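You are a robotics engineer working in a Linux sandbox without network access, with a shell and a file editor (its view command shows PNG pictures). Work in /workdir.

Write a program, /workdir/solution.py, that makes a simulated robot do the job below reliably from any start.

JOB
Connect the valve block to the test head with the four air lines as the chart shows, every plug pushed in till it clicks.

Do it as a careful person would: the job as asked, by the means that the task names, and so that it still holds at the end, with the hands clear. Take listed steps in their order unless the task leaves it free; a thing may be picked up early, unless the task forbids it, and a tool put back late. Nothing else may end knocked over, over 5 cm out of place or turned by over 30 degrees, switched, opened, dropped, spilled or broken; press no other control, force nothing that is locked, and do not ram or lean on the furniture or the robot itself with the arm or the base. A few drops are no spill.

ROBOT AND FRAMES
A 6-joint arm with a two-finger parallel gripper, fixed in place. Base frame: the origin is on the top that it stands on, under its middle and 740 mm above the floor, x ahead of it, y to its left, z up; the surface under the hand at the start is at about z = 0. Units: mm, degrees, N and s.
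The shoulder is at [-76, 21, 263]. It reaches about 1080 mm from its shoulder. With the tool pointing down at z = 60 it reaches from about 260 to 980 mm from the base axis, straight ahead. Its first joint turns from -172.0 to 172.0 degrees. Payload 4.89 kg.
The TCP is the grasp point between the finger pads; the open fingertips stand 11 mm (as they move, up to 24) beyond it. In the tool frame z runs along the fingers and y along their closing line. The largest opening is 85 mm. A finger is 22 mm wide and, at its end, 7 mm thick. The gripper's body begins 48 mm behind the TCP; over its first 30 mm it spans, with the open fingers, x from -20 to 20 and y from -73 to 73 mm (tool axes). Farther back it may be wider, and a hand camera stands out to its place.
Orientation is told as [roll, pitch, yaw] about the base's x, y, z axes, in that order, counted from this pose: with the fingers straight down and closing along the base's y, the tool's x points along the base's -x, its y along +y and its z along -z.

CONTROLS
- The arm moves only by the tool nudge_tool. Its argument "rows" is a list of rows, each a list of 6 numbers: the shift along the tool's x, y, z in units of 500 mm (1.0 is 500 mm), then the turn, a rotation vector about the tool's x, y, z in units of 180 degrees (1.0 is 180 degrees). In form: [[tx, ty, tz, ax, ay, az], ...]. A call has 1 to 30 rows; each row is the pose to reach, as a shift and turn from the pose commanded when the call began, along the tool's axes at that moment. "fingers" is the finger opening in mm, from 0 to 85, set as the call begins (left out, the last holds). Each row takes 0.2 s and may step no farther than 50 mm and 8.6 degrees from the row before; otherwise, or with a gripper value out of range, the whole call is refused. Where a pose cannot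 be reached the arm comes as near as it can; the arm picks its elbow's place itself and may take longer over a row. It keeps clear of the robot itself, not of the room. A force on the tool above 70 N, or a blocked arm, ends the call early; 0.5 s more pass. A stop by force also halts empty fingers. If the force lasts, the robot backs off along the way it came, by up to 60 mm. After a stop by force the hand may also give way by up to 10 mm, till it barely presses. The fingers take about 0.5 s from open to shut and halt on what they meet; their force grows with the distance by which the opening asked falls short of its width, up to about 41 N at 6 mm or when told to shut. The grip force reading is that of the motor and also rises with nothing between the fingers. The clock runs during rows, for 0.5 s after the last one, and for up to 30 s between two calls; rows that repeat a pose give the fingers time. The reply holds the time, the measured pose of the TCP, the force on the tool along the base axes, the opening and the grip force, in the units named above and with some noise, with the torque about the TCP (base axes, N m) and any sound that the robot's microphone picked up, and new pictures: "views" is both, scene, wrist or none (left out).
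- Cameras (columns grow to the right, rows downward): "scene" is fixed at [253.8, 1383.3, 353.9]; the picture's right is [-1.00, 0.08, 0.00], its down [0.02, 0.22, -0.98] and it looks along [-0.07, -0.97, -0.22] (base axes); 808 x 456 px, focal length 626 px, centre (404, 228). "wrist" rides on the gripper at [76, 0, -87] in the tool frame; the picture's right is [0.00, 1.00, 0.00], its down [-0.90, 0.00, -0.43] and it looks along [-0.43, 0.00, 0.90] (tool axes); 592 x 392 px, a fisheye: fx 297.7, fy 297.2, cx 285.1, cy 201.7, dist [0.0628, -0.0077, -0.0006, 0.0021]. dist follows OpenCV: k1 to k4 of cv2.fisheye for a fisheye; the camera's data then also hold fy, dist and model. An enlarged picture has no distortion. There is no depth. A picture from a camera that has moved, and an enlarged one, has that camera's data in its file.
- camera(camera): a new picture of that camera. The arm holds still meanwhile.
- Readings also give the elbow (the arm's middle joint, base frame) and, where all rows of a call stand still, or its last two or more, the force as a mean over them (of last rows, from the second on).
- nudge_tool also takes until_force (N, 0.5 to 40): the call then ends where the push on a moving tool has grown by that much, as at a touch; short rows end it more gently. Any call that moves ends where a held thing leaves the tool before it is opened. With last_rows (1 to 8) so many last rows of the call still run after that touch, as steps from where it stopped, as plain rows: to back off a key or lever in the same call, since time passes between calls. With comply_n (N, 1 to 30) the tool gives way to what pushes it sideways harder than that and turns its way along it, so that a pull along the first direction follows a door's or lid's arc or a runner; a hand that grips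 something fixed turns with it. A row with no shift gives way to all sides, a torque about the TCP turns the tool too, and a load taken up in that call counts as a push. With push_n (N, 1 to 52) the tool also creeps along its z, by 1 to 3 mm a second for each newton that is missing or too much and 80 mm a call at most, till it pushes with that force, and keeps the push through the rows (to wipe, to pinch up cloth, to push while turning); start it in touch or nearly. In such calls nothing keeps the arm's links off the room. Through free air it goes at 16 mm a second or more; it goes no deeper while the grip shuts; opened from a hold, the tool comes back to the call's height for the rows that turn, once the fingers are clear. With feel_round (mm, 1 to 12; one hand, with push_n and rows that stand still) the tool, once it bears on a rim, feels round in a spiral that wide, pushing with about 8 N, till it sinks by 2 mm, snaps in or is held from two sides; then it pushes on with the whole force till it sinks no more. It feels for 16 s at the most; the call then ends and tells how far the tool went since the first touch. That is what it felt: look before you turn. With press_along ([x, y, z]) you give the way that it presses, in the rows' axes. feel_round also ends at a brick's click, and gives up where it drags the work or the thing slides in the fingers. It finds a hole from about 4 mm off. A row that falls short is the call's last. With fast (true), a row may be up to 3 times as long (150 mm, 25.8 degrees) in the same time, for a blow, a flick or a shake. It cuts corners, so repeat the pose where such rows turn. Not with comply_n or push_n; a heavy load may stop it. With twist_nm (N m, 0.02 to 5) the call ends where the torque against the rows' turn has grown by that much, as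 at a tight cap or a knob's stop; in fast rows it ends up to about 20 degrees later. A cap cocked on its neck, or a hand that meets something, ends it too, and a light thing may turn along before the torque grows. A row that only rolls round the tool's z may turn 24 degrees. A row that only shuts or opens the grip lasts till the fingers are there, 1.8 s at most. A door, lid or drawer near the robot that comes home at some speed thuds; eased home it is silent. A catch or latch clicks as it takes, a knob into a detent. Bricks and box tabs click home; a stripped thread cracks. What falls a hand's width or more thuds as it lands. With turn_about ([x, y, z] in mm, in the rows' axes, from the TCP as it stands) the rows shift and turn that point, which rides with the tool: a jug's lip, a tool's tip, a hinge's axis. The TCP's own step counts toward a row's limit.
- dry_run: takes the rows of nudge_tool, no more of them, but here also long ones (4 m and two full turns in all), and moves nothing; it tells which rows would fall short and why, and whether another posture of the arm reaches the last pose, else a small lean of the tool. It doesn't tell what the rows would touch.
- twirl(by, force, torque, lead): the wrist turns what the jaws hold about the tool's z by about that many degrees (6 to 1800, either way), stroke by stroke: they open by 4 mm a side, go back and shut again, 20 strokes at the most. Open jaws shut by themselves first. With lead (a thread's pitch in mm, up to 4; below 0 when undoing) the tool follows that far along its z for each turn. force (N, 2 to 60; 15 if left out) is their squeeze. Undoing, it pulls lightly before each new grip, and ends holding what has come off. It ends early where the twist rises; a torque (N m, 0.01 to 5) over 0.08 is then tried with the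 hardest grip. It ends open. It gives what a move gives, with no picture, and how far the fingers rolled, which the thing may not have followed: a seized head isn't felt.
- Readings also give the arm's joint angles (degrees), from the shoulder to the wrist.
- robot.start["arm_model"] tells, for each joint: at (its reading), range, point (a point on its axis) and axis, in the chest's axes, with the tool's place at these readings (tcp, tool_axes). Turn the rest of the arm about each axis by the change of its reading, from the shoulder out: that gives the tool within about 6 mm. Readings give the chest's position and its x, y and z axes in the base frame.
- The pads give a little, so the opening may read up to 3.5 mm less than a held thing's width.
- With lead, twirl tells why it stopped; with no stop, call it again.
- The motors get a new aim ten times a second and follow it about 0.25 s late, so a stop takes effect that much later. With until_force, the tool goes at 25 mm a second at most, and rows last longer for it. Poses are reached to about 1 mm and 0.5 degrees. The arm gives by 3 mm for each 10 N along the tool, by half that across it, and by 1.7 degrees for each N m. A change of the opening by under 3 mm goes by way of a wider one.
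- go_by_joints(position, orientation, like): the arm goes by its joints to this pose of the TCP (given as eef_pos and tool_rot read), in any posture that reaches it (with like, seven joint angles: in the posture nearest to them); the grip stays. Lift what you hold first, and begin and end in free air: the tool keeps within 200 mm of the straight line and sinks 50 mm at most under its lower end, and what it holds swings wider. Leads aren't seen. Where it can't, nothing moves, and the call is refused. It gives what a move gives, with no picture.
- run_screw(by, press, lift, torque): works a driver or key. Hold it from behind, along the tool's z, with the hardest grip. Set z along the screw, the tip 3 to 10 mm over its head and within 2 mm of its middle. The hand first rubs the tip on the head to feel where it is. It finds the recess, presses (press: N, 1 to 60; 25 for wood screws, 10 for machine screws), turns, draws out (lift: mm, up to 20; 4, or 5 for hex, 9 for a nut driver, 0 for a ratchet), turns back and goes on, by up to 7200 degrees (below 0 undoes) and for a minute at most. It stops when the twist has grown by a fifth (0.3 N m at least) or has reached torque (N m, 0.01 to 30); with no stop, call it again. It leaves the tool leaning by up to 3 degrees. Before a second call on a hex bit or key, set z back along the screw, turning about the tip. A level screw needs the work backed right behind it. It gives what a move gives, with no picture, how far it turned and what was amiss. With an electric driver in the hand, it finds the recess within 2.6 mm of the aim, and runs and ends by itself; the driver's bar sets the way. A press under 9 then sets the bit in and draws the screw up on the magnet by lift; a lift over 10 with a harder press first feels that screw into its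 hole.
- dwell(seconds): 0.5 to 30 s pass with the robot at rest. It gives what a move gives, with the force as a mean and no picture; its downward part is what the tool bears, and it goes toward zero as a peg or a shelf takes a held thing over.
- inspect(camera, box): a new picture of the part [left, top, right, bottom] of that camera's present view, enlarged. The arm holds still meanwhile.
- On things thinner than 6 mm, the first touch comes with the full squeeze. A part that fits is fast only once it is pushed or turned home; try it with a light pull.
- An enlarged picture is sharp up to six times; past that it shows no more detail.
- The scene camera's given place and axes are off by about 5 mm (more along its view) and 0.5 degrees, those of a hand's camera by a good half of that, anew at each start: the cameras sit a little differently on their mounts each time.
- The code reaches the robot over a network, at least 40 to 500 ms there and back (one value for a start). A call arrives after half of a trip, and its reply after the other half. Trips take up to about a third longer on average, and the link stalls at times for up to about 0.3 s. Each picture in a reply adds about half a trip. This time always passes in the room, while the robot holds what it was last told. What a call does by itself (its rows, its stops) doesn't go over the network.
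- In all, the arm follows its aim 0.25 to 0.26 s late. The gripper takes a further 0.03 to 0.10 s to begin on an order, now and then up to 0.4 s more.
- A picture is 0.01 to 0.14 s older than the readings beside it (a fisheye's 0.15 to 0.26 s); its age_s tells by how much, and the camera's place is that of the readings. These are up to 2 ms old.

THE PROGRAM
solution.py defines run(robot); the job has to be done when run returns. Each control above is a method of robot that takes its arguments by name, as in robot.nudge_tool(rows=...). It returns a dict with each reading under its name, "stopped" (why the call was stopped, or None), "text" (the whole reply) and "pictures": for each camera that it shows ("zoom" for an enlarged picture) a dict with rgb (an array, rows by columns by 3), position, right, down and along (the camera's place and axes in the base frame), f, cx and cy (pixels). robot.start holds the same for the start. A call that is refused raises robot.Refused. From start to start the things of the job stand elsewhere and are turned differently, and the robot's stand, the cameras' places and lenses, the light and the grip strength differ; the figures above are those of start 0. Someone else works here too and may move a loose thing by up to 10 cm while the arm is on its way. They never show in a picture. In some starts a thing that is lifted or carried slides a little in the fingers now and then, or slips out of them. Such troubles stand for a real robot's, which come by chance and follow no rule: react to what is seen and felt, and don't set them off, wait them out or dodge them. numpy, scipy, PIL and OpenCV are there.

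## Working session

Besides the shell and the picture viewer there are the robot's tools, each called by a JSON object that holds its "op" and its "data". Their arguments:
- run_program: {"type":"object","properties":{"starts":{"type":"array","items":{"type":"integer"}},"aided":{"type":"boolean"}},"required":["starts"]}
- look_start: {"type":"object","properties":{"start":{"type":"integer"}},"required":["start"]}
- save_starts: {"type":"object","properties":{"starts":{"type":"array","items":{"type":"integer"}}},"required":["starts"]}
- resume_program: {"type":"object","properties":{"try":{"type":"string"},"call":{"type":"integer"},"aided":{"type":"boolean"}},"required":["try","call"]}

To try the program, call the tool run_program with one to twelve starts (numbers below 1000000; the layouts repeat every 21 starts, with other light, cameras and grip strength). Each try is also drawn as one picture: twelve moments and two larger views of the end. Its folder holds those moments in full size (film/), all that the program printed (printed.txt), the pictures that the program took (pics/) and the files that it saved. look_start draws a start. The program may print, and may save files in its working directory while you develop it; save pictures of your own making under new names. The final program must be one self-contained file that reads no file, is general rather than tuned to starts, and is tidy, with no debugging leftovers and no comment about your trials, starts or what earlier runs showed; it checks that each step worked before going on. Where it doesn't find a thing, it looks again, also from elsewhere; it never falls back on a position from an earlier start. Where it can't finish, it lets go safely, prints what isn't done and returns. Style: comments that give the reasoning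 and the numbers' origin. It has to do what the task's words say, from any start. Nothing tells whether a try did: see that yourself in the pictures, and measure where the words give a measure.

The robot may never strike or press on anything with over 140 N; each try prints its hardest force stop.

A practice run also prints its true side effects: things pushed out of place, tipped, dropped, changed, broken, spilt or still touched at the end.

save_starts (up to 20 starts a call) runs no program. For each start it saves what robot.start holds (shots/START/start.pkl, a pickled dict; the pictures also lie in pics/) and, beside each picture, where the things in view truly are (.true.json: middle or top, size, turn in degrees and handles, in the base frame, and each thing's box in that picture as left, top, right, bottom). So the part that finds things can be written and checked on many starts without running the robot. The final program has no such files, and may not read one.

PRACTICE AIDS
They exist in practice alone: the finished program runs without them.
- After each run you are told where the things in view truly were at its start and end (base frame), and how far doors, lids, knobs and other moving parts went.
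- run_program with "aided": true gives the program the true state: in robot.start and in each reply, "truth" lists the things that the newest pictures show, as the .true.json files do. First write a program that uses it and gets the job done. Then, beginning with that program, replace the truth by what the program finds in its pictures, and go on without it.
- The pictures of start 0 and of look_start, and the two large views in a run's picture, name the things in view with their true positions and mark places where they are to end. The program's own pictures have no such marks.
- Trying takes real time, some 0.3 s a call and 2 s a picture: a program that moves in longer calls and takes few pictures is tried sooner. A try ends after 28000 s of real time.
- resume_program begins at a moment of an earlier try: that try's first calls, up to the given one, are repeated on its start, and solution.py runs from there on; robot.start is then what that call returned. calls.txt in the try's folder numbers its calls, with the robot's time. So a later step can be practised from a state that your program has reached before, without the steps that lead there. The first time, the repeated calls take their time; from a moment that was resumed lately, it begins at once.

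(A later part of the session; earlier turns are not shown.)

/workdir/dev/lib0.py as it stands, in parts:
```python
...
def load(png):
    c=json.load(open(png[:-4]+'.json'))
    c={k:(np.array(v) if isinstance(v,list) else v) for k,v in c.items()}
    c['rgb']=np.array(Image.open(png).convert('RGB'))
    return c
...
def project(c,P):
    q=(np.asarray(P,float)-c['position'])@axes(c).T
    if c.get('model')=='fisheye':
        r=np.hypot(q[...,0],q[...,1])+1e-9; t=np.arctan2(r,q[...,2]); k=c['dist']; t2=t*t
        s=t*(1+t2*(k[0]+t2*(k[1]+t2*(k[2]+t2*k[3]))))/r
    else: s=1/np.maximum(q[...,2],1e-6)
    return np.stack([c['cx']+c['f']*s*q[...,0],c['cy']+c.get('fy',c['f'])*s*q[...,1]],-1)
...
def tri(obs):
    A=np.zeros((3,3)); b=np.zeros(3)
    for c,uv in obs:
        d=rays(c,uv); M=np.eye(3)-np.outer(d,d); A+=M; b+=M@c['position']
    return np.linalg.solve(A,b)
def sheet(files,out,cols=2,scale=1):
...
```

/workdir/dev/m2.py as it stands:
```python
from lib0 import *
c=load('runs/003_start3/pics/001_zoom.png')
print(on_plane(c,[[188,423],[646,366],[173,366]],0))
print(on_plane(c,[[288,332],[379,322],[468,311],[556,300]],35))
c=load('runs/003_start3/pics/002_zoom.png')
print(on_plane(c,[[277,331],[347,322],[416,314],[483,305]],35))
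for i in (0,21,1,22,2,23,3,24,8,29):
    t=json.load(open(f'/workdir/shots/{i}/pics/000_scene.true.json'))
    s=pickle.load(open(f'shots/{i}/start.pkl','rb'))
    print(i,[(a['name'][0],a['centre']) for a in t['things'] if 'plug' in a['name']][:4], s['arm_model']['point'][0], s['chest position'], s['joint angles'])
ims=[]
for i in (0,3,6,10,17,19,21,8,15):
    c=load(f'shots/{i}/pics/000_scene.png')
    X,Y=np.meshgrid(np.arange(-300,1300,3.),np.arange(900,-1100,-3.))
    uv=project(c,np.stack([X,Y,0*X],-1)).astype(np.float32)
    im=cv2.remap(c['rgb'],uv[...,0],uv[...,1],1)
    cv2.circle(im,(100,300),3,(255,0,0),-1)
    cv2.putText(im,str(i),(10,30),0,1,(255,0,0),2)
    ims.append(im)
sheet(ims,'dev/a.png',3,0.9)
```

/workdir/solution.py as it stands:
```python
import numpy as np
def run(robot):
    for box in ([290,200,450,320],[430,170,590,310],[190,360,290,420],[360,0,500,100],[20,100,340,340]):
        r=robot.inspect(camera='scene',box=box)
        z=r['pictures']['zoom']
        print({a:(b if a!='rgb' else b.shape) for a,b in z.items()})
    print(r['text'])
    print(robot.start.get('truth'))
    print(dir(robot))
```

View /workdir/dev/a.png

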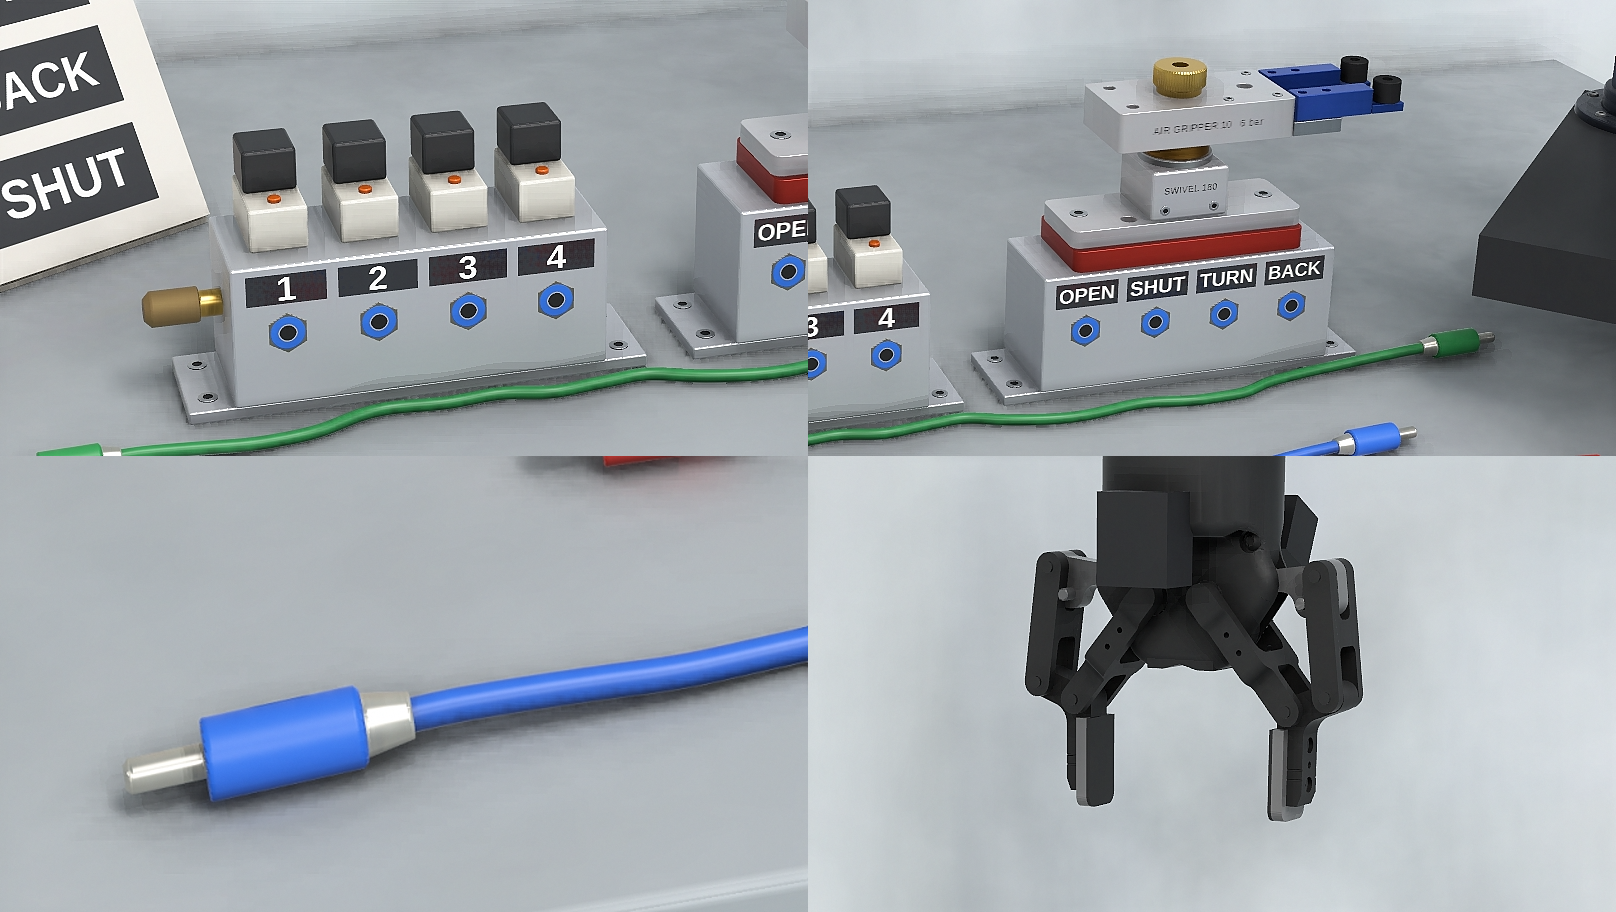

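```bash
cd /workdir; python3 dev/m2.py
```

```text
[[ 4.27082159e+02 -5.82817357e+02  0.00000000e+00]
 [ 2.84481358e+02 -4.32638921e+02  0.00000000e+00]
 [ 3.87429577e+02 -6.20438574e+02 -5.68434189e-14]]
[[ 391.11827651 -553.67645308   35.        ]
 [ 363.95876709 -524.23165479   35.        ]
 [ 335.88742495 -495.54216087   35.        ]
 [ 307.48154206 -466.6827165    35.        ]]
[[ 231.04994486 -387.37758373   35.        ]
 [ 202.48486482 -358.75893289   35.        ]
 [ 174.85636487 -329.62312816   35.        ]
 [ 145.9984423  -301.34733562   35.        ]]
0 [('b', [255.0, 645.0, 7.0]), ('b', [-25.0, 169.0, 7.0]), ('y', [292.0, 720.0, 7.0]), ('y', [-113.0, 344.0, 7.0])] [60.0, 0.0, 0.0] [-0.0, -0.0, 263.0] [81.3, 9.3, 0.0, 97.8, 107.1, 90.0, 81.3]
21 [('b', [255.0, 645.0, 7.0]), ('b', [-25.0, 169.0, 7.0]), ('y', [292.0, 720.0, 7.0]), ('y', [-113.0, 344.0, 7.0])] [60.0, 0.0, 0.0] [0.0, -0.1, 263.0] [33.6, -12.2, 0.0, 116.1, 103.9, 90.0, 33.6]
1 [('b', [624.0, 216.0, 7.0]), ('b', [73.0, 251.0, 7.0]), ('y', [749.0, 308.0, 7.0]), ('y', [196.0, 288.0, 7.0])] [60.0, 0.0, 0.0] [0.0, -0.1, 263.0] [18.5, 10.2, 0.0, 89.6, 99.9, 90.0, 18.4]
22 [('b', [624.0, 216.0, 7.0]), ('b', [73.0, 251.0, 7.0]), ('y', [749.0, 308.0, 7.0]), ('y', [196.0, 288.0, 7.0])] [60.0, 0.0, 0.0] [-0.1, -0.0, 263.0] [-7.4, 8.9, 0.0, 89.3, 98.2, 90.0, -7.4]
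2 [('b', [662.0, 244.0, 7.0]), ('b', [129.0, 369.0, 7.0]), ('y', [784.0, 372.0, 7.0]), ('y', [241.0, 379.0, 8.0])] [60.0, 0.0, 0.0] [-0.1, -0.1, 263.0] [56.3, 10.7, 0.0, 93.2, 103.9, 90.0, 56.3]
23 [('b', [662.0, 244.0, 7.0]), ('b', [129.0, 369.0, 7.0]), ('y', [784.0, 372.0, 7.0]), ('y', [241.0, 379.0, 8.0])] [60.0, 0.0, 0.0] [-0.0, -0.2, 262.9] [19.1, -9.2, 0.0, 122.7, 113.5, 90.0, 19.1]
3 [('b', [676.0, -548.0, 7.0]), ('b', [215.0, -242.0, 7.0]), ('y', [565.0, -441.0, 7.0]), ('y', [174.0, -49.0, 7.0])] [60.0, 0.0, 0.0] [-0.0, -0.1, 262.9] [-105.1, 12.9, 0.0, 90.7, 103.6, 90.0, -105.1]
24 [('b', [676.0, -548.0, 7.0]), ('b', [215.0, -242.0, 7.0]), ('y', [565.0, -441.0, 7.0]), ('y', [174.0, -49.0, 7.0])] [60.0, 0.0, 0.0] [0.0, 0.0, 262.9] [-108.0, 4.9, 0.0, 95.8, 100.7, 90.0, -108.0]
8 [('b', [790.0, 290.0, 7.0]), ('b', [250.0, 237.0, 7.0]), ('y', [691.0, 196.0, 7.0]), ('y', [151.0, 308.0, 7.0])] [60.0, 0.0, 0.0] [-0.0, 0.1, 262.9] [11.5, 8.8, 0.0, 103.0, 111.8, 90.0, 11.5]
29 [('b', [790.0, 290.0, 7.0]), ('b', [250.0, 237.0, 7.0]), ('y', [691.0, 196.0, 7.0]), ('y', [151.0, 308.0, 7.0])] [60.0, 0.0, 0.0] [-0.1, -0.1, 263.1] [22.6, 11.9, 0.0, 89.0, 100.8, 89.9, 22.6]
```

View /workdir/dev/a.png

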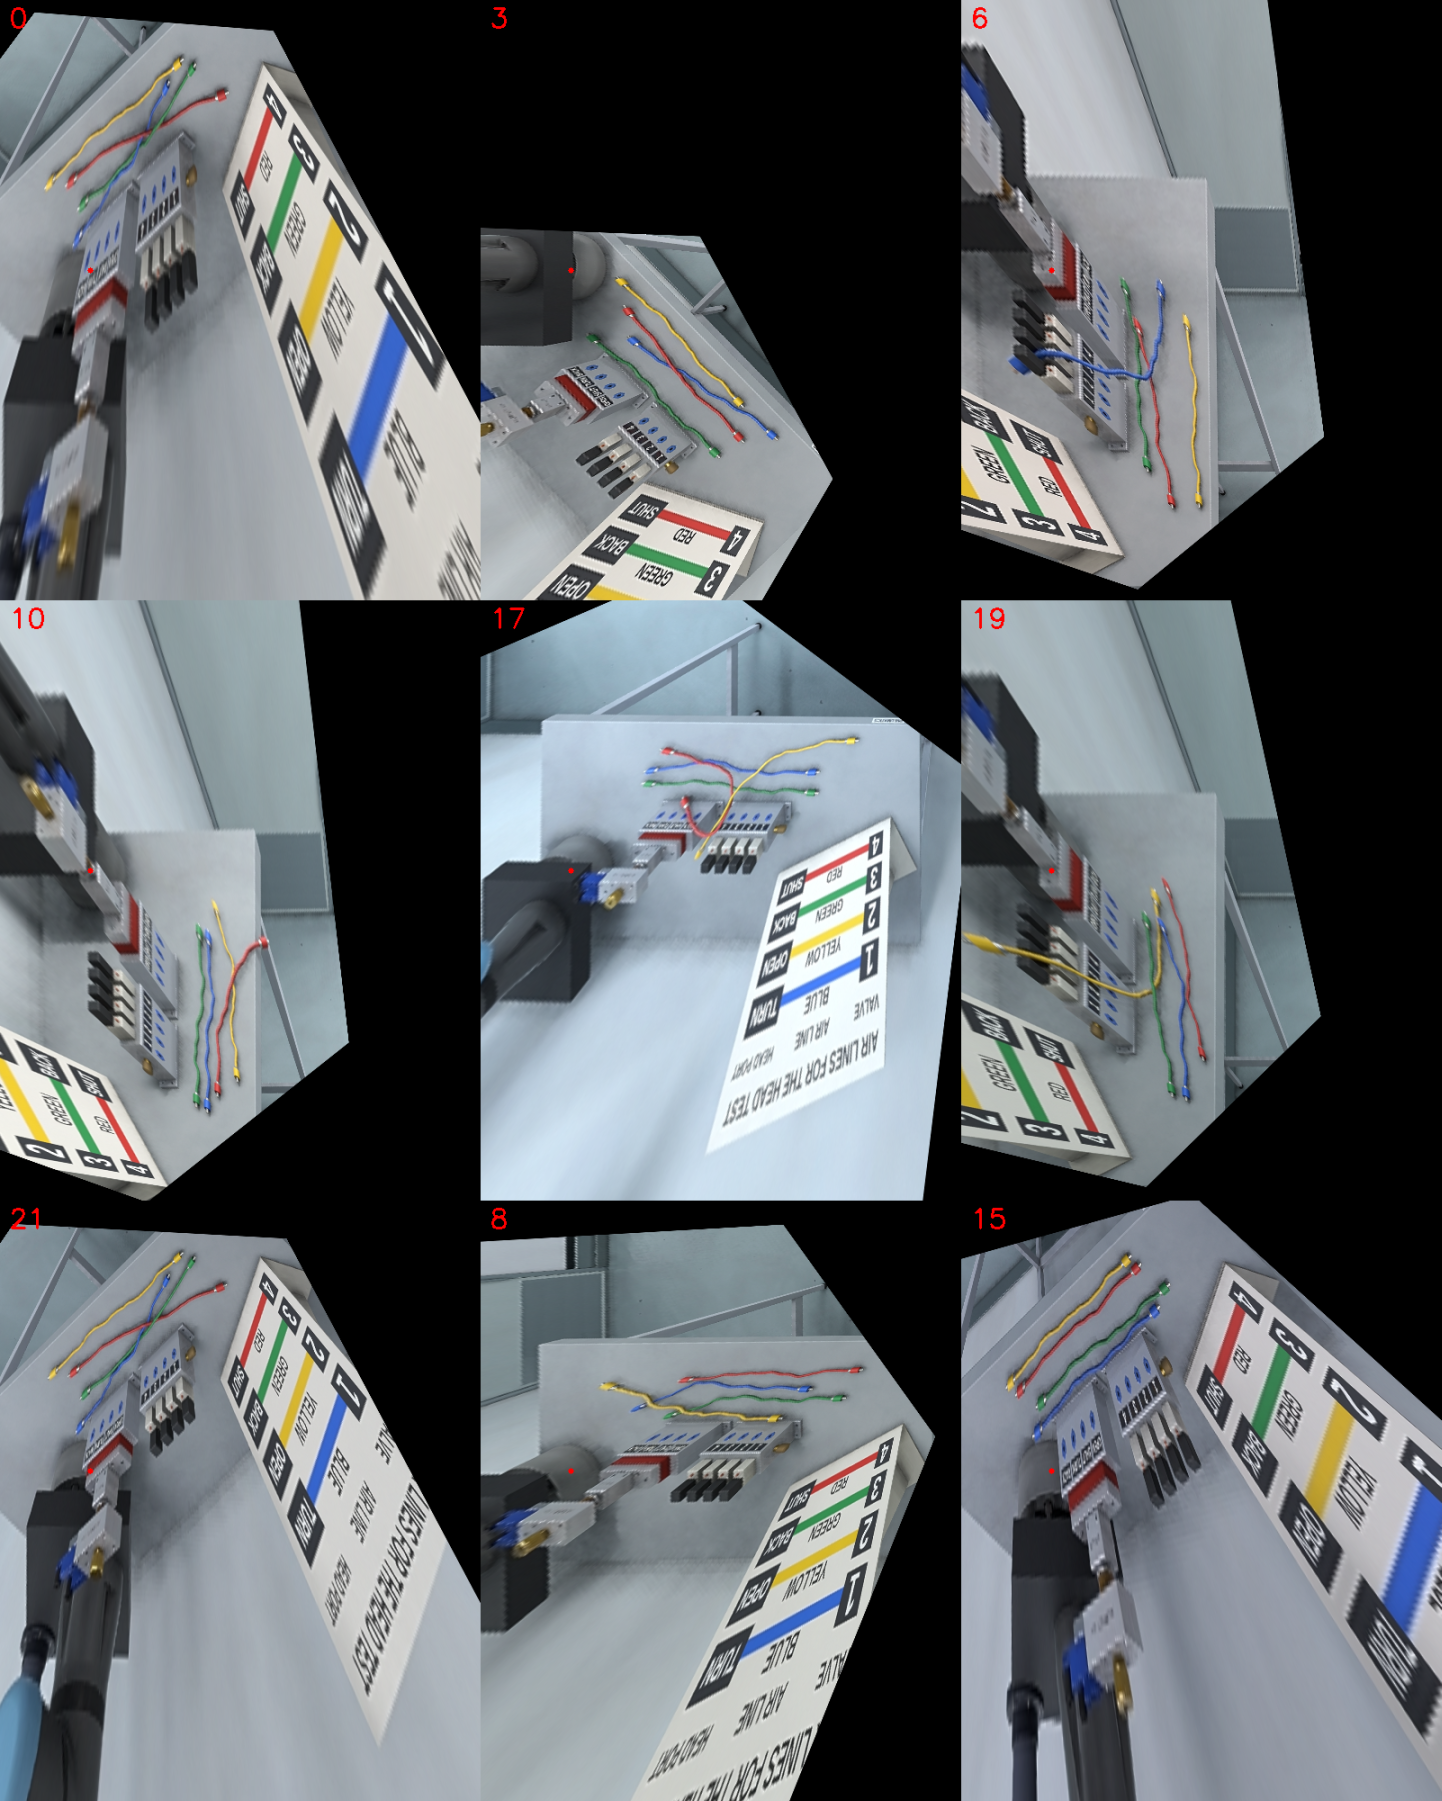

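```bash
cd /workdir; cat > dev/base0.py <<'E'
import numpy as np, time
from scipy.spatial.transform import Rotation as Rot
R0=np.diag([-1.,1,-1])
def tool(heading,lean=0.):
    """stem (-x tool) toward heading; lean>0: fingers point forward"""
    return Rot.from_euler('ZY',[heading,-lean],degrees=True).as_matrix()@R0
class Arm:
    def __init__(s,robot):
        s.robot=robot; s.take(robot.start)
    def take(s,r):
        s.r=r
        if 'eef_pos' in r:
            s.p=np.array(r['eef_pos'],float); s.R=Rot.from_euler('xyz',r['tool_rot'],degrees=True).as_matrix()@R0
        return r
    def show(s,tag=''):
        r=s.r
        print(tag,'t',r['t'],r['eef_pos'],r['tool_rot'],'F',r['ft_force'],'T',r['torque'],'gap',r['finger_gap'],r['grasp_force'],'J',r['joint angles'],r['stopped'],[ (k,r[k]) for k in r if k not in ('t','eef_pos','tool_rot','ft_force','torque','finger_gap','grasp_force','joint angles','stopped','text','pictures','truth','elbow','chest position','chest axes','arm_model')], round(time.time()%10000,1))
    def go(s,p=None,R=None,step=40,turn=8,hold=0,**kw):
        p=s.p if p is None else np.array(p,float); R=s.R if R is None else R
        while True:
            d=s.R.T@(p-s.p); w=Rot.from_matrix(s.R.T@R).as_rotvec(degrees=True)
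            n=int(max(1,np.ceil(np.linalg.norm(d)/step),np.ceil(np.linalg.norm(w)/turn)))
            m=min(n,30-hold)
            rows=[list(d*k/n/500)+list(w*k/n/180) for k in range(1,m+1)]
            rows+=[rows[-1]]*hold
            r=s.take(s.robot.nudge_tool(rows=[[float(a) for a in b] for b in rows],**kw))
            if m==n or r['stopped']: return r
E
cat dev/base0.py > solution.py; cat >> solution.py <<'E'
def run(robot):
    a=Arm(robot); a.show()
    O=np.array([391.1,-553.7,0]); h=-135.8
    v=np.array([np.cos(np.radians(h)),np.sin(np.radians(h)),0]); u=np.array([v[1],-v[0],0]); Z=np.array([0,0,1.])
    B=lambda x,y,z:O+u*x+v*y+Z*z
    a.go(B(175,-150,300),tool(h),views='both'); a.show()
    a.go(B(175,-150,150),tool(h,10),views='wrist'); a.show()
    a.go(B(60,-80,80),tool(h,25),views='wrist'); a.show()
    robot.inspect(camera='wrist',box=[150,50,450,250])
    a.go(B(290,-80,80),tool(h,25),views='wrist'); a.show()
    robot.inspect(camera='wrist',box=[150,50,450,250])
    a.go(B(290,-80,250),tool(h,0),views='wrist'); a.show()
    a.go(B(290,-10,230),tool(h,-25),views='wrist'); a.show()
    a.go(B(60,-10,230),tool(h,-25),views='wrist'); a.show()
    a.go(B(175,-150,200),tool(h+45,0),views='none',fingers=14); a.show()
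    a.go(B(175,-150,200),tool(-60,0),views='both',fingers=14); a.show()
    print(a.r['text'])
    c=a.r['pictures']['scene']; q=a.p+Z*60-c['position']; x=c['cx']+c['f']*q@c['right']/(q@c['along']); y=c['cy']+c['f']*q@c['down']/(q@c['along'])
    robot.inspect(camera='scene',box=[int(x-130),int(y-75),int(x+130),int(y+75)])
E
```

```text
(no output)
```

{"op": "run_program", "data": {"starts": [3]}}

```text
start 3: the program ran to its end; ended at 20 s after 12 calls; force stops 0; side effects: none; picture: runs/004_start3/film.png
truly, at the start (base frame, mm): blue air line middle [444.0, -397.0, 4.0]; blue air plug middle [676.0, -548.0, 7.0], turned -128.0 degrees; blue air plug middle [215.0, -242.0, 7.0], turned -117.0 degrees; yellow air line middle [370.0, -245.0, 4.0]; yellow air plug middle [565.0, -441.0, 7.0], turned -127.0 degrees; yellow air plug middle [174.0, -49.0, 7.0], turned 43.0 degrees; green air line middle [283.0, -422.0, 4.0]; green air plug middle [488.0, -608.0, 7.0], turned 39.0 degrees; green air plug middle [80.0, -235.0, 7.0], turned 44.0 degrees; red air line middle [376.0, -356.0, 5.0]; red air plug middle [566.0, -556.0, 7.0], turned 44.0 degrees; red air plug middle [196.0, -145.0, 7.0], turned -142.0 degrees
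truly, at the end (base frame, mm): blue air line middle [444.0, -397.0, 4.0]; blue air plug middle [676.0, -548.0, 7.0], turned -128.0 degrees; blue air plug middle [215.0, -242.0, 7.0], turned -117.0 degrees; yellow air line middle [370.0, -245.0, 4.0]; yellow air plug middle [565.0, -441.0, 7.0], turned -127.0 degrees; yellow air plug middle [174.0, -49.0, 7.0], turned 43.0 degrees; green air line middle [283.0, -422.0, 4.0]; green air plug middle [488.0, -608.0, 7.0], turned 39.0 degrees; green air plug middle [80.0, -235.0, 7.0], turned 44.0 degrees; red air line middle [376.0, -356.0, 5.0]; red air plug middle [566.0, -556.0, 7.0], turned 44.0 degrees; red air plug middle [196.0, -145.0, 7.0], turned -142.0 degrees
.0, 90.7, 103.6, 90.0, -105.1] None [] 6492.9
 t 4.1 [376.6, -323.2, 299.3] [-0.1, 0.0, -135.8] F [-0.6, 0.2, 0.4] T [-0.01, 0.01, -0.02] gap 85.3 0.1 J [-62.8, -4.3, 0.0, 116.0, 111.7, 90.0, 73.0] None [("joints allow a turn about the tool's z of", [100.0, -240.0])] 6496.2
 t 5.8 [376.3, -323.7, 150.7] [0.1, -10.2, -135.9] F [-0.2, 1.0, 0.0] T [0.0, 0.01, 0.0] gap 85.3 0.2 J [-57.4, 10.5, 0.0, 128.6, 141.2, 100.0, 78.3] None [("joints allow a turn about the tool's z of", [90.0, -250.0])] 6498.2
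 t 7.4 [408.1, -456.2, 79.6] [-0.3, -24.6, -135.7] F [-0.5, -0.6, -0.3] T [0.03, 0.08, -0.02] gap 85.3 0.0 J [-56.1, 33.7, 0.0, 112.1, 150.3, 114.2, 78.7] None [("joints allow a turn about the tool's z of", [90.0, -250.0])] 6500.3
 t 9.7 [245.6, -288.7, 78.8] [0.3, -25.0, -135.7] F [0.3, -0.4, 0.1] T [0.0, 0.01, 0.01] gap 85.3 0.1 J [-63.5, 17.9, 0.0, 150.4, 176.7, 113.6, 70.4] None [("joints allow a turn about the tool's z of", [100.0, -240.0])] 6504.4
 t 11.9 [246.9, -288.9, 251.8] [0.2, -0.6, -135.7] F [0.5, 0.1, -0.2] T [0.03, -0.02, -0.02] gap 85.3 0.0 J [-79.7, -18.7, 0.0, 134.8, 116.6, 90.4, 56.0] None [("joints allow a turn about the tool's z of", [120.0, -230.0])] 6508.2
 t 13.6 [195.9, -340.0, 228.8] [0.3, 25.5, -136.0] F [-0.6, -0.4, -0.1] T [0.0, 0.01, 0.0] gap 85.3 0.0 J [-100.5, -4.7, 0.0, 125.9, 100.1, 75.3, 32.8] None [("joints allow a turn about the tool's z of", [140.0, -200.0])] 6510.1
 t 15.6 [356.9, -502.6, 227.7] [-0.6, 24.9, -135.7] F [0.8, 0.2, 0.1] T [0.01, -0.02, 0.01] gap 85.3 0.0 J [-81.1, 22.2, 0.0, 95.6, 102.2, 70.3, 51.8] None [("joints allow a turn about the tool's z of", [120.0, -220.0])] 6512.5
 t 17.8 [376.6, -324.1, 199.9] [0.0, -0.4, -90.8] F [0.2, 0.3, 0.0] T [-0.07, -0.02, 0.01] gap 13.5 0.1 J [-62.7, 3.5, 0.0, 125.3, 129.2, 90.2, 28.1] None [("joints allow a turn about the tool's z of", [140.0, -200.0])] 6513.8
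 t 19.3 [376.9, -324.6, 200.0] [0.3, 0.2, -60.0] F [-1.0, -0.7, -0.1] T [0.0, 0.01, 0.0] gap 13.5 0.1 J [-63.0, 3.7, 0.0, 124.9, 128.4, 89.7, -3.0] None [("joints allow a turn about the tool's z of", [170.0, -170.0])] 6516.7
t: 19.3
eef_pos: [376.9, -324.6, 200.0]
tool_rot: [0.3, 0.2, -60.0]
ft_force: [-1.0, -0.7, -0.1]
torque: [0.0, 0.01, 0.0]
finger_gap: 13.5
grasp_force: 0.1
joint angles: [-63.0, 3.7, 0.0, 124.9, 128.4, 89.7, -3.0]
elbow: [78.3, -22.0, 686.4]
joints allow a turn about the tool's z of: [170.0, -170.0]
chest position: [-0.0, -0.1, 262.9]
chest axes: [[1.0, 0.0, 0.0], [0.0, 1.0, 0.0], [0.0, 0.0, 1.0]]
```

```bash
cd /workdir; ls runs/004_start3/pics/*.png; cat > dev/sh.py <<'E'
import sys
from lib0 import *
# sh.py out cols scale files...
sheet(sys.argv[4:],sys.argv[1],int(sys.argv[2]),float(sys.argv[3]))
E
python3 dev/sh.py dev/a.png 3 1 $(ls runs/004_start3/pics/*.png | grep -v scene | sed -n 2,13p)
```

```text
runs/004_start3/pics/000_scene.png
runs/004_start3/pics/000_wrist.png
runs/004_start3/pics/001_scene.png
runs/004_start3/pics/001_wrist.png
runs/004_start3/pics/002_wrist.png
runs/004_start3/pics/003_wrist.png
runs/004_start3/pics/004_zoom.png
runs/004_start3/pics/005_wrist.png
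runs/004_start3/pics/007_zoom.png
runs/004_start3/pics/008_wrist.png
runs/004_start3/pics/009_wrist.png
runs/004_start3/pics/010_wrist.png
runs/004_start3/pics/013_scene.png
runs/004_start3/pics/013_wrist.png
runs/004_start3/pics/014_zoom.png
```

View /workdir/dev/a.png

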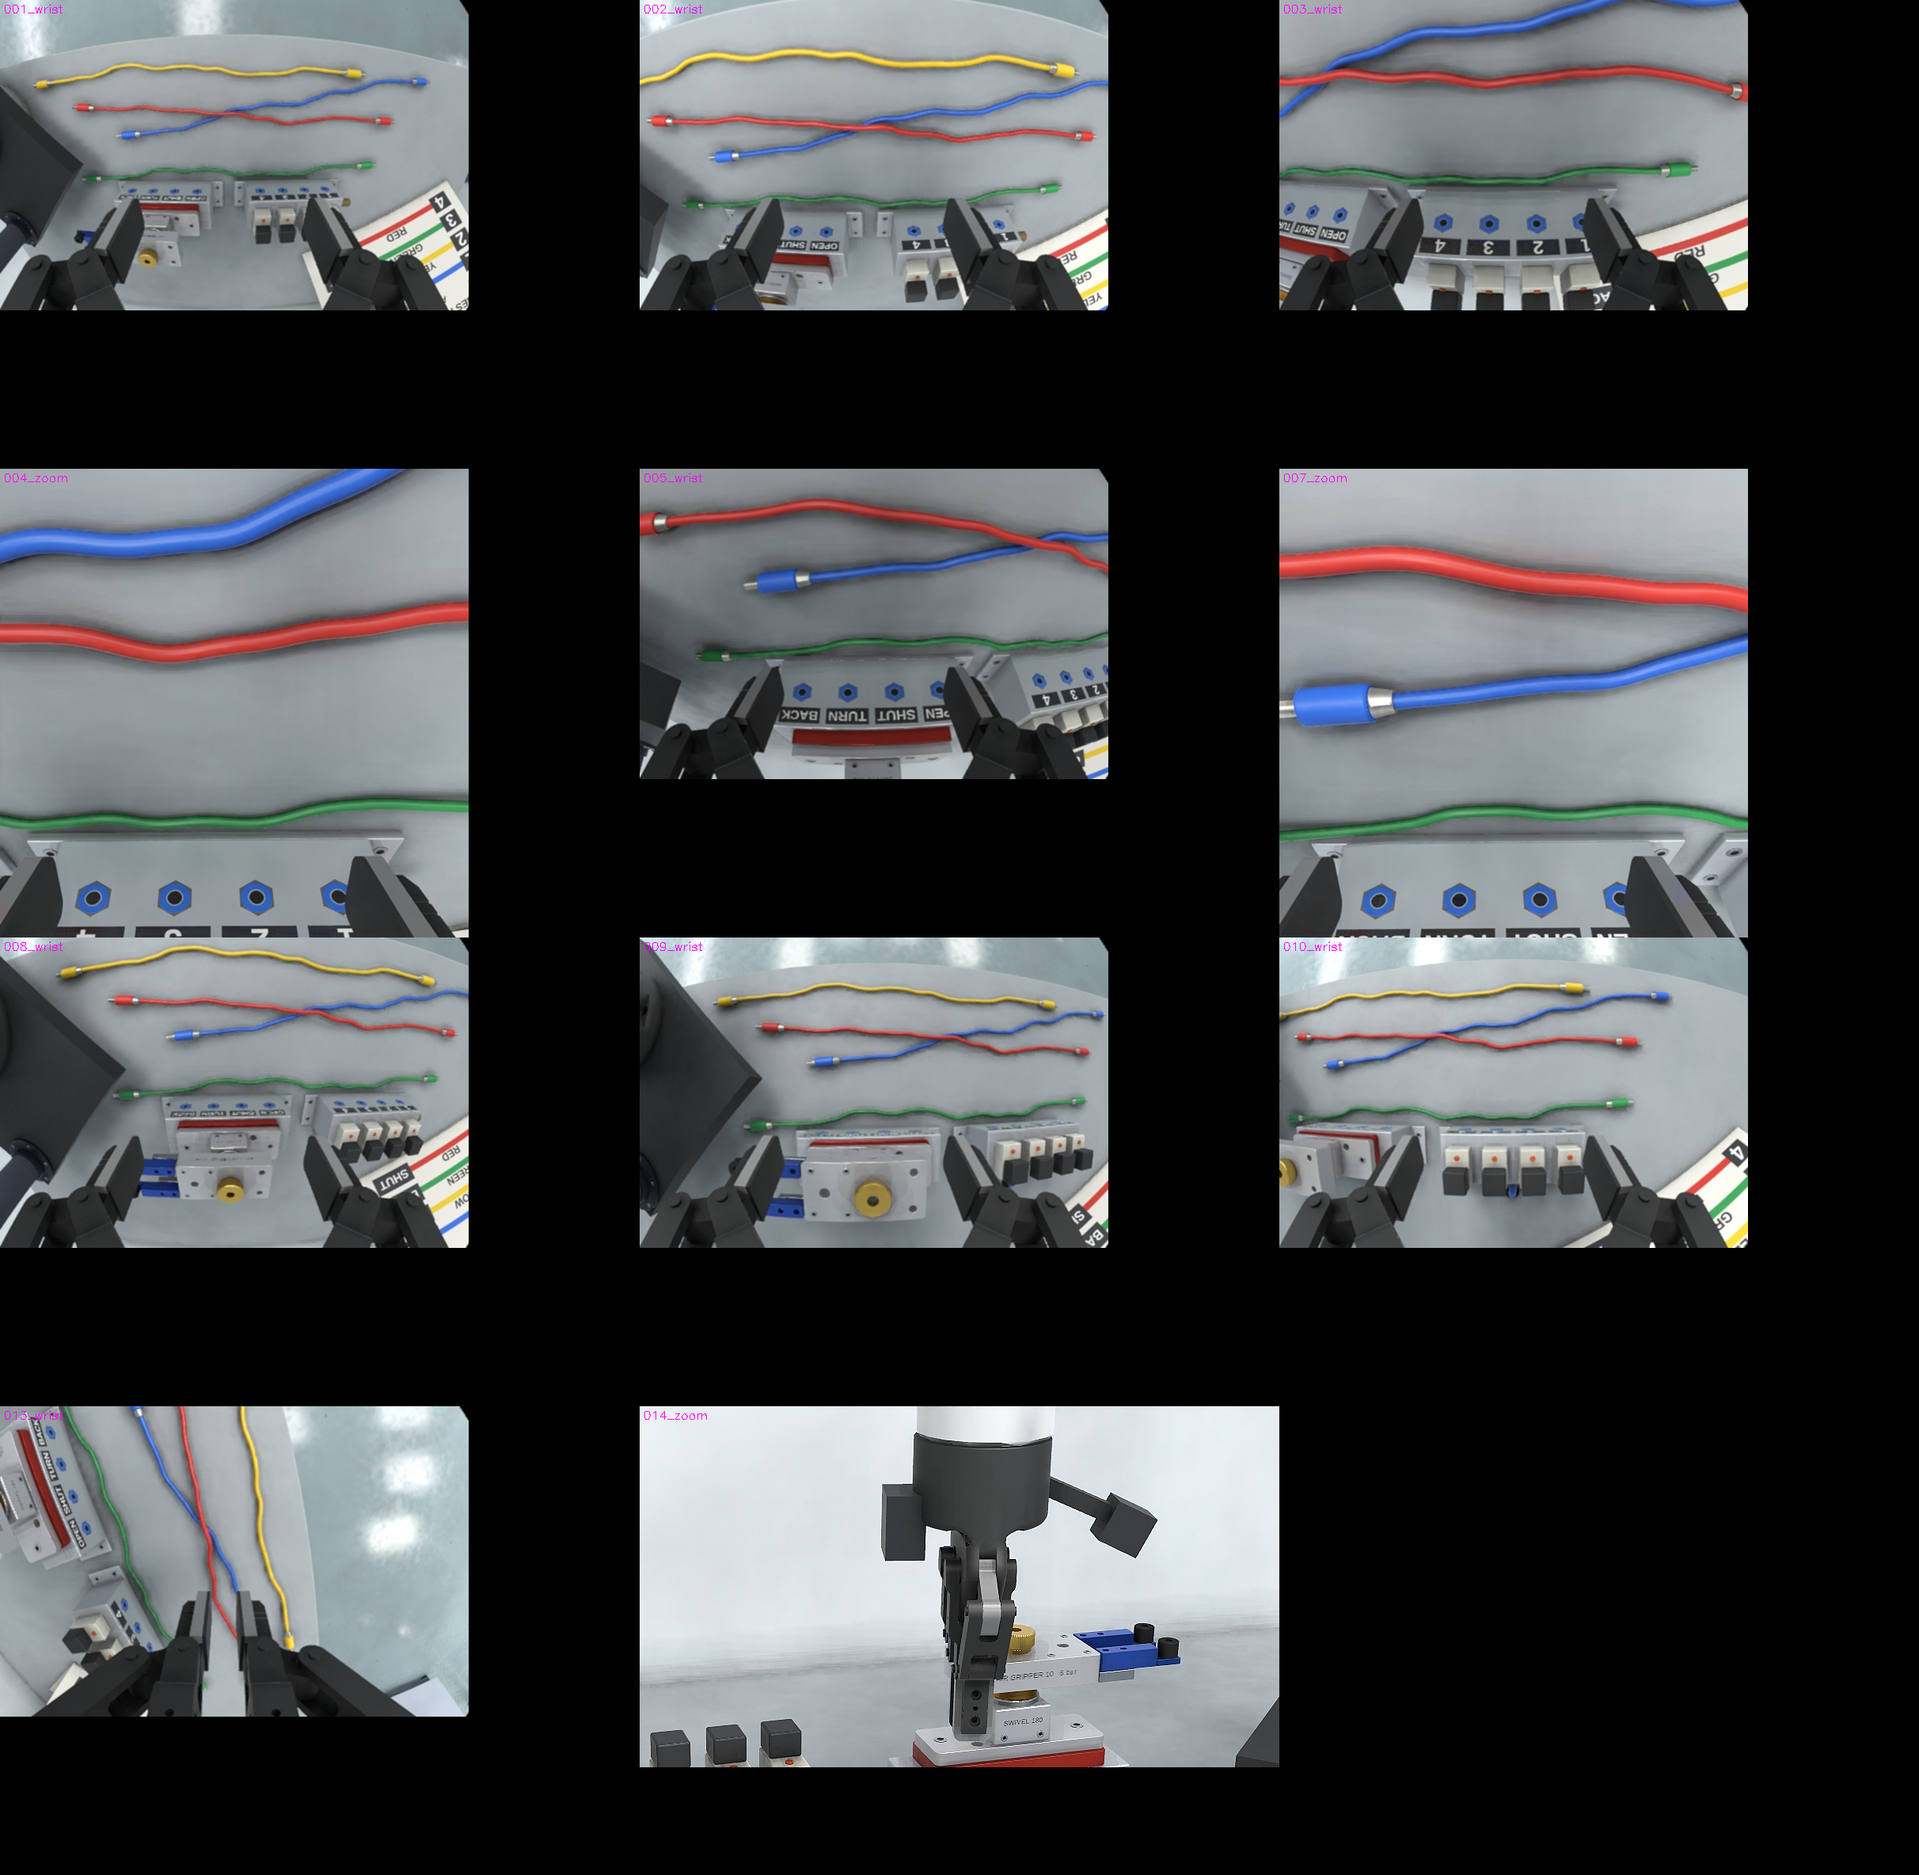

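```bash
cd /workdir; cat > dev/m3.py <<'E'
from lib0 import *
from scipy import ndimage as ndi
def rings(c):
    a=c['rgb'].astype(float); b=(a[...,2]-a[...,0])/(a.sum(-1)+30)
    m=b>0.2
    lab,n=ndi.label(m); out=[]
    for i,s in enumerate(ndi.find_objects(lab)):
        k=lab[s]==i+1; f=ndi.binary_fill_holes(k); h=f&~k
        if h.sum()>8 and f.sum()<3000:
            y,x=np.nonzero(f); out.append((x.mean()+s[1].start,y.mean()+s[0].start))
    return sorted(out)
D='runs/004_start3/pics/'
c1=load(D+'004_zoom.png'); c2=load(D+'007_zoom.png'); s1=load('runs/003_start3/pics/001_zoom.png'); s2=load('runs/003_start3/pics/002_zoom.png')
print({k:v for k,v in c1.items() if k!='rgb'})
w3=load(D+'003_wrist.png'); w5=load(D+'005_wrist.png'); w2=load(D+'002_wrist.png')
for c in (c1,c2,s1,s2,w3,w5,w2): print(np.round(rings(c),1).tolist())
r1,r2,q1,q2=rings(c1),rings(c2),rings(s1),rings(s2)
P=[]
for i in range(3): P.append(tri([(c1,r1[2-i]),(s1,q1[1+i])]))
for i in range(3): P.append(tri([(c2,r2[2-i]),(s2,q2[-3+i])]))
print(np.round(P,1))
print('wrist only',tri([(w3,rings(w3)[-3]),(w5,rings(w5)[3])]))
E
python3 dev/m3.py
```

```text
{'position': array([ 482.9, -382.1,  127.3]), 'right': array([ 0.6986, -0.7155, -0.0013]), 'down': array([-0.4575, -0.4482,  0.7681]), 'along': array([-0.5501, -0.536 , -0.6404]), 'f': 501.7, 'cx': 261.4, 'cy': 403.0, 'age_s': 0.158}
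[[117.4, 542.2], [220.3, 541.8], [323.6, 541.2]]
[[124.7, 545.8], [226.8, 544.9], [328.9, 544.1]]
[[287.5, 332.3], [378.6, 321.2], [468.1, 310.3], [555.6, 299.6], [788.1, 271.2]]
[[77.9, 354.3], [277.1, 330.2], [347.0, 321.6], [415.6, 313.4], [483.1, 305.0]]
[[12.3, 263.6], [41.5, 267.5], [76.4, 271.7], [206.9, 281.3], [264.8, 282.7], [324.5, 282.4]]
[[205.0, 281.8], [262.6, 282.6], [321.6, 281.6], [504.7, 267.7], [538.3, 263.1], [566.6, 258.7]]
[[196.9, 291.8], [235.4, 292.8], [346.0, 291.5], [453.5, 283.5]]
[[ 380.3 -513.5   48.7]
 [ 375.8 -471.1   61.5]
 [ 425.6 -407.8   99.9]
 [ 214.4 -354.7   45.4]
 [ 192.8 -324.2   48.2]
 [ 183.  -290.5   56.2]]
wrist only [ 309.9573894  -474.94352584   41.44853546]
```

```bash
cd /workdir; cat >> dev/m3.py <<'E'
print()
from scipy.optimize import least_squares
obs=[(c1,r1,[3,2,1]),(c2,r2,[7,6,5]),(w3,rings(w3),[6,5,4,3,2,1]),(w5,rings(w5),[7,6,5,3,2,1]),(w2,rings(w2),[5,4,3,0])]
def ports(x):
    out=[]
    for o,a,z in ((x[0:2],x[2],x[3]),(x[4:6],x[6],x[7])):
        u=np.array([np.cos(a),np.sin(a)])
        out+=[[*(o+u*k*x[8]),z] for k in range(4)]
    return np.array(out)
def res(x):
    P=ports(x); return np.concatenate([(project(c,P[i])-np.array(r)).ravel() for c,r,i in obs])
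f=least_squares(res,[391,-553,2.34,35,231,-387,2.34,35,40]); x=f.x
print(np.round(x,2),np.degrees(x[[2,6]]),np.round(f.fun,1))
P=ports(x); u=P[7]-P[0]; u/=np.linalg.norm(u); v=np.cross([0,0,1],u); print(np.round((P-P[0])@np.array([u,v]).T,1), np.degrees(np.arctan2(u[1],u[0])))
print(project(s1,P[:4])-q1[:4], project(s2,P[4:])-q2[1:])
E
python3 dev/m3.py | tail -32
```

```text
[[287.5, 332.3], [378.6, 321.2], [468.1, 310.3], [555.6, 299.6], [788.1, 271.2]]
[[77.9, 354.3], [277.1, 330.2], [347.0, 321.6], [415.6, 313.4], [483.1, 305.0]]
[[12.3, 263.6], [41.5, 267.5], [76.4, 271.7], [206.9, 281.3], [264.8, 282.7], [324.5, 282.4]]
[[205.0, 281.8], [262.6, 282.6], [321.6, 281.6], [504.7, 267.7], [538.3, 263.1], [566.6, 258.7]]
[[196.9, 291.8], [235.4, 292.8], [346.0, 291.5], [453.5, 283.5]]
[[ 380.3 -513.5   48.7]
 [ 375.8 -471.1   61.5]
 [ 425.6 -407.8   99.9]
 [ 214.4 -354.7   45.4]
 [ 192.8 -324.2   48.2]
 [ 183.  -290.5   56.2]]
wrist only [ 309.9573894  -474.94352584   41.44853546]

[ 395.81 -558.85    2.36   42.64  232.2  -395.65    2.36   42.37   40.61] [134.944273   135.06613294] [ 1.9 -0.5  1.8 -0.4  1.7 -0.1 -0.5 -0.8 -1.2 -0.5 -1.5 -0.2 -0.4 -0.5
 -0.3 -0.5 -0.1 -0.8 -3.1 -1.2 -2.9 -1.3 -2.8 -1.2  1.8  1.1  1.7  1.3
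  1.8  1.6  0.   2.2  0.5  2.3  0.8  2.4  0.5  0.3  0.8  0.2 -0.9  0.
 -0.3  0. ]
[[ 0.000e+00  0.000e+00]
 [ 4.060e+01 -1.000e-01]
 [ 8.120e+01 -2.000e-01]
 [ 1.218e+02 -3.000e-01]
 [ 2.311e+02  0.000e+00]
 [ 2.717e+02  0.000e+00]
 [ 3.123e+02  0.000e+00]
 [ 3.529e+02 -0.000e+00]] 135.0698354468691
[[-16.17990003 -14.47947255]
 [-15.23429002 -14.98308659]
 [-14.45677726 -15.43533738]
 [-13.64081558 -15.91924657]] [[-14.62207049 -14.06846271]
 [-14.22785277 -14.43891075]
 [-13.7687108  -14.96931939]
 [-13.50391254 -15.23497368]]
```

```bash
cd /workdir; cat > dev/m4.py <<'E'
from lib0 import *
D='runs/004_start3/pics/'
def crop(f,x0,y0,x1,y1,k):
    c=load(f); im=cv2.resize(c['rgb'][y0:y1,x0:x1],None,fx=k,fy=k,interpolation=cv2.INTER_CUBIC)
    for x in range((x0//20+1)*20,x1,20):
        X=int((x-x0+.5)*k); cv2.line(im,(X,0),(X,8),(255,0,255)); cv2.putText(im,str(x),(X-12,20),0,.35,(255,0,255))
    for y in range((y0//20+1)*20,y1,20):
        Y=int((y-y0+.5)*k); cv2.line(im,(0,Y),(8,Y),(255,0,255)); cv2.putText(im,str(y),(10,Y+4),0,.35,(255,0,255))
    return im
# side view of the hand rectified to the tool's x-z plane
c=load(D+'014_zoom.png'); p=np.array([376.9,-324.6,200.]); R=Rot.from_euler('xyz',[.3,.2,-60],degrees=True).as_matrix()@R0
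X,Z=np.meshgrid(np.arange(-100,120,.33),np.arange(-180,40,.33))
uv=project(c,p+X[...,None]*R[:,0]+Z[...,None]*R[:,2]).astype(np.float32)
im=cv2.remap(c['rgb'],uv[...,0],uv[...,1],1)
for x in range(-100,120,20): cv2.line(im,(int((x+100)/.33),0),(int((x+100)/.33),700),(255,0,255),1); cv2.putText(im,str(x),(int((x+100)/.33),12),0,.4,(0,0,255))
for z in range(-180,40,20): cv2.line(im,(0,int((z+180)/.33)),(700,int((z+180)/.33)),(255,0,255),1); cv2.putText(im,str(z),(0,int((z+180)/.33)),0,.4,(0,0,255))
print((p-c['position'])@R/np.linalg.norm(p-c['position']))
sheet([im,crop(D+'008_wrist.png',170,180,400,370,3),crop(D+'009_wrist.png',170,200,400,390,3),crop(D+'010_wrist.png',170,200,400,390,3)],'dev/a.png',2)
E
python3 dev/m4.py
```

```text
[ 0.13379672 -0.93222049  0.33624901]
```

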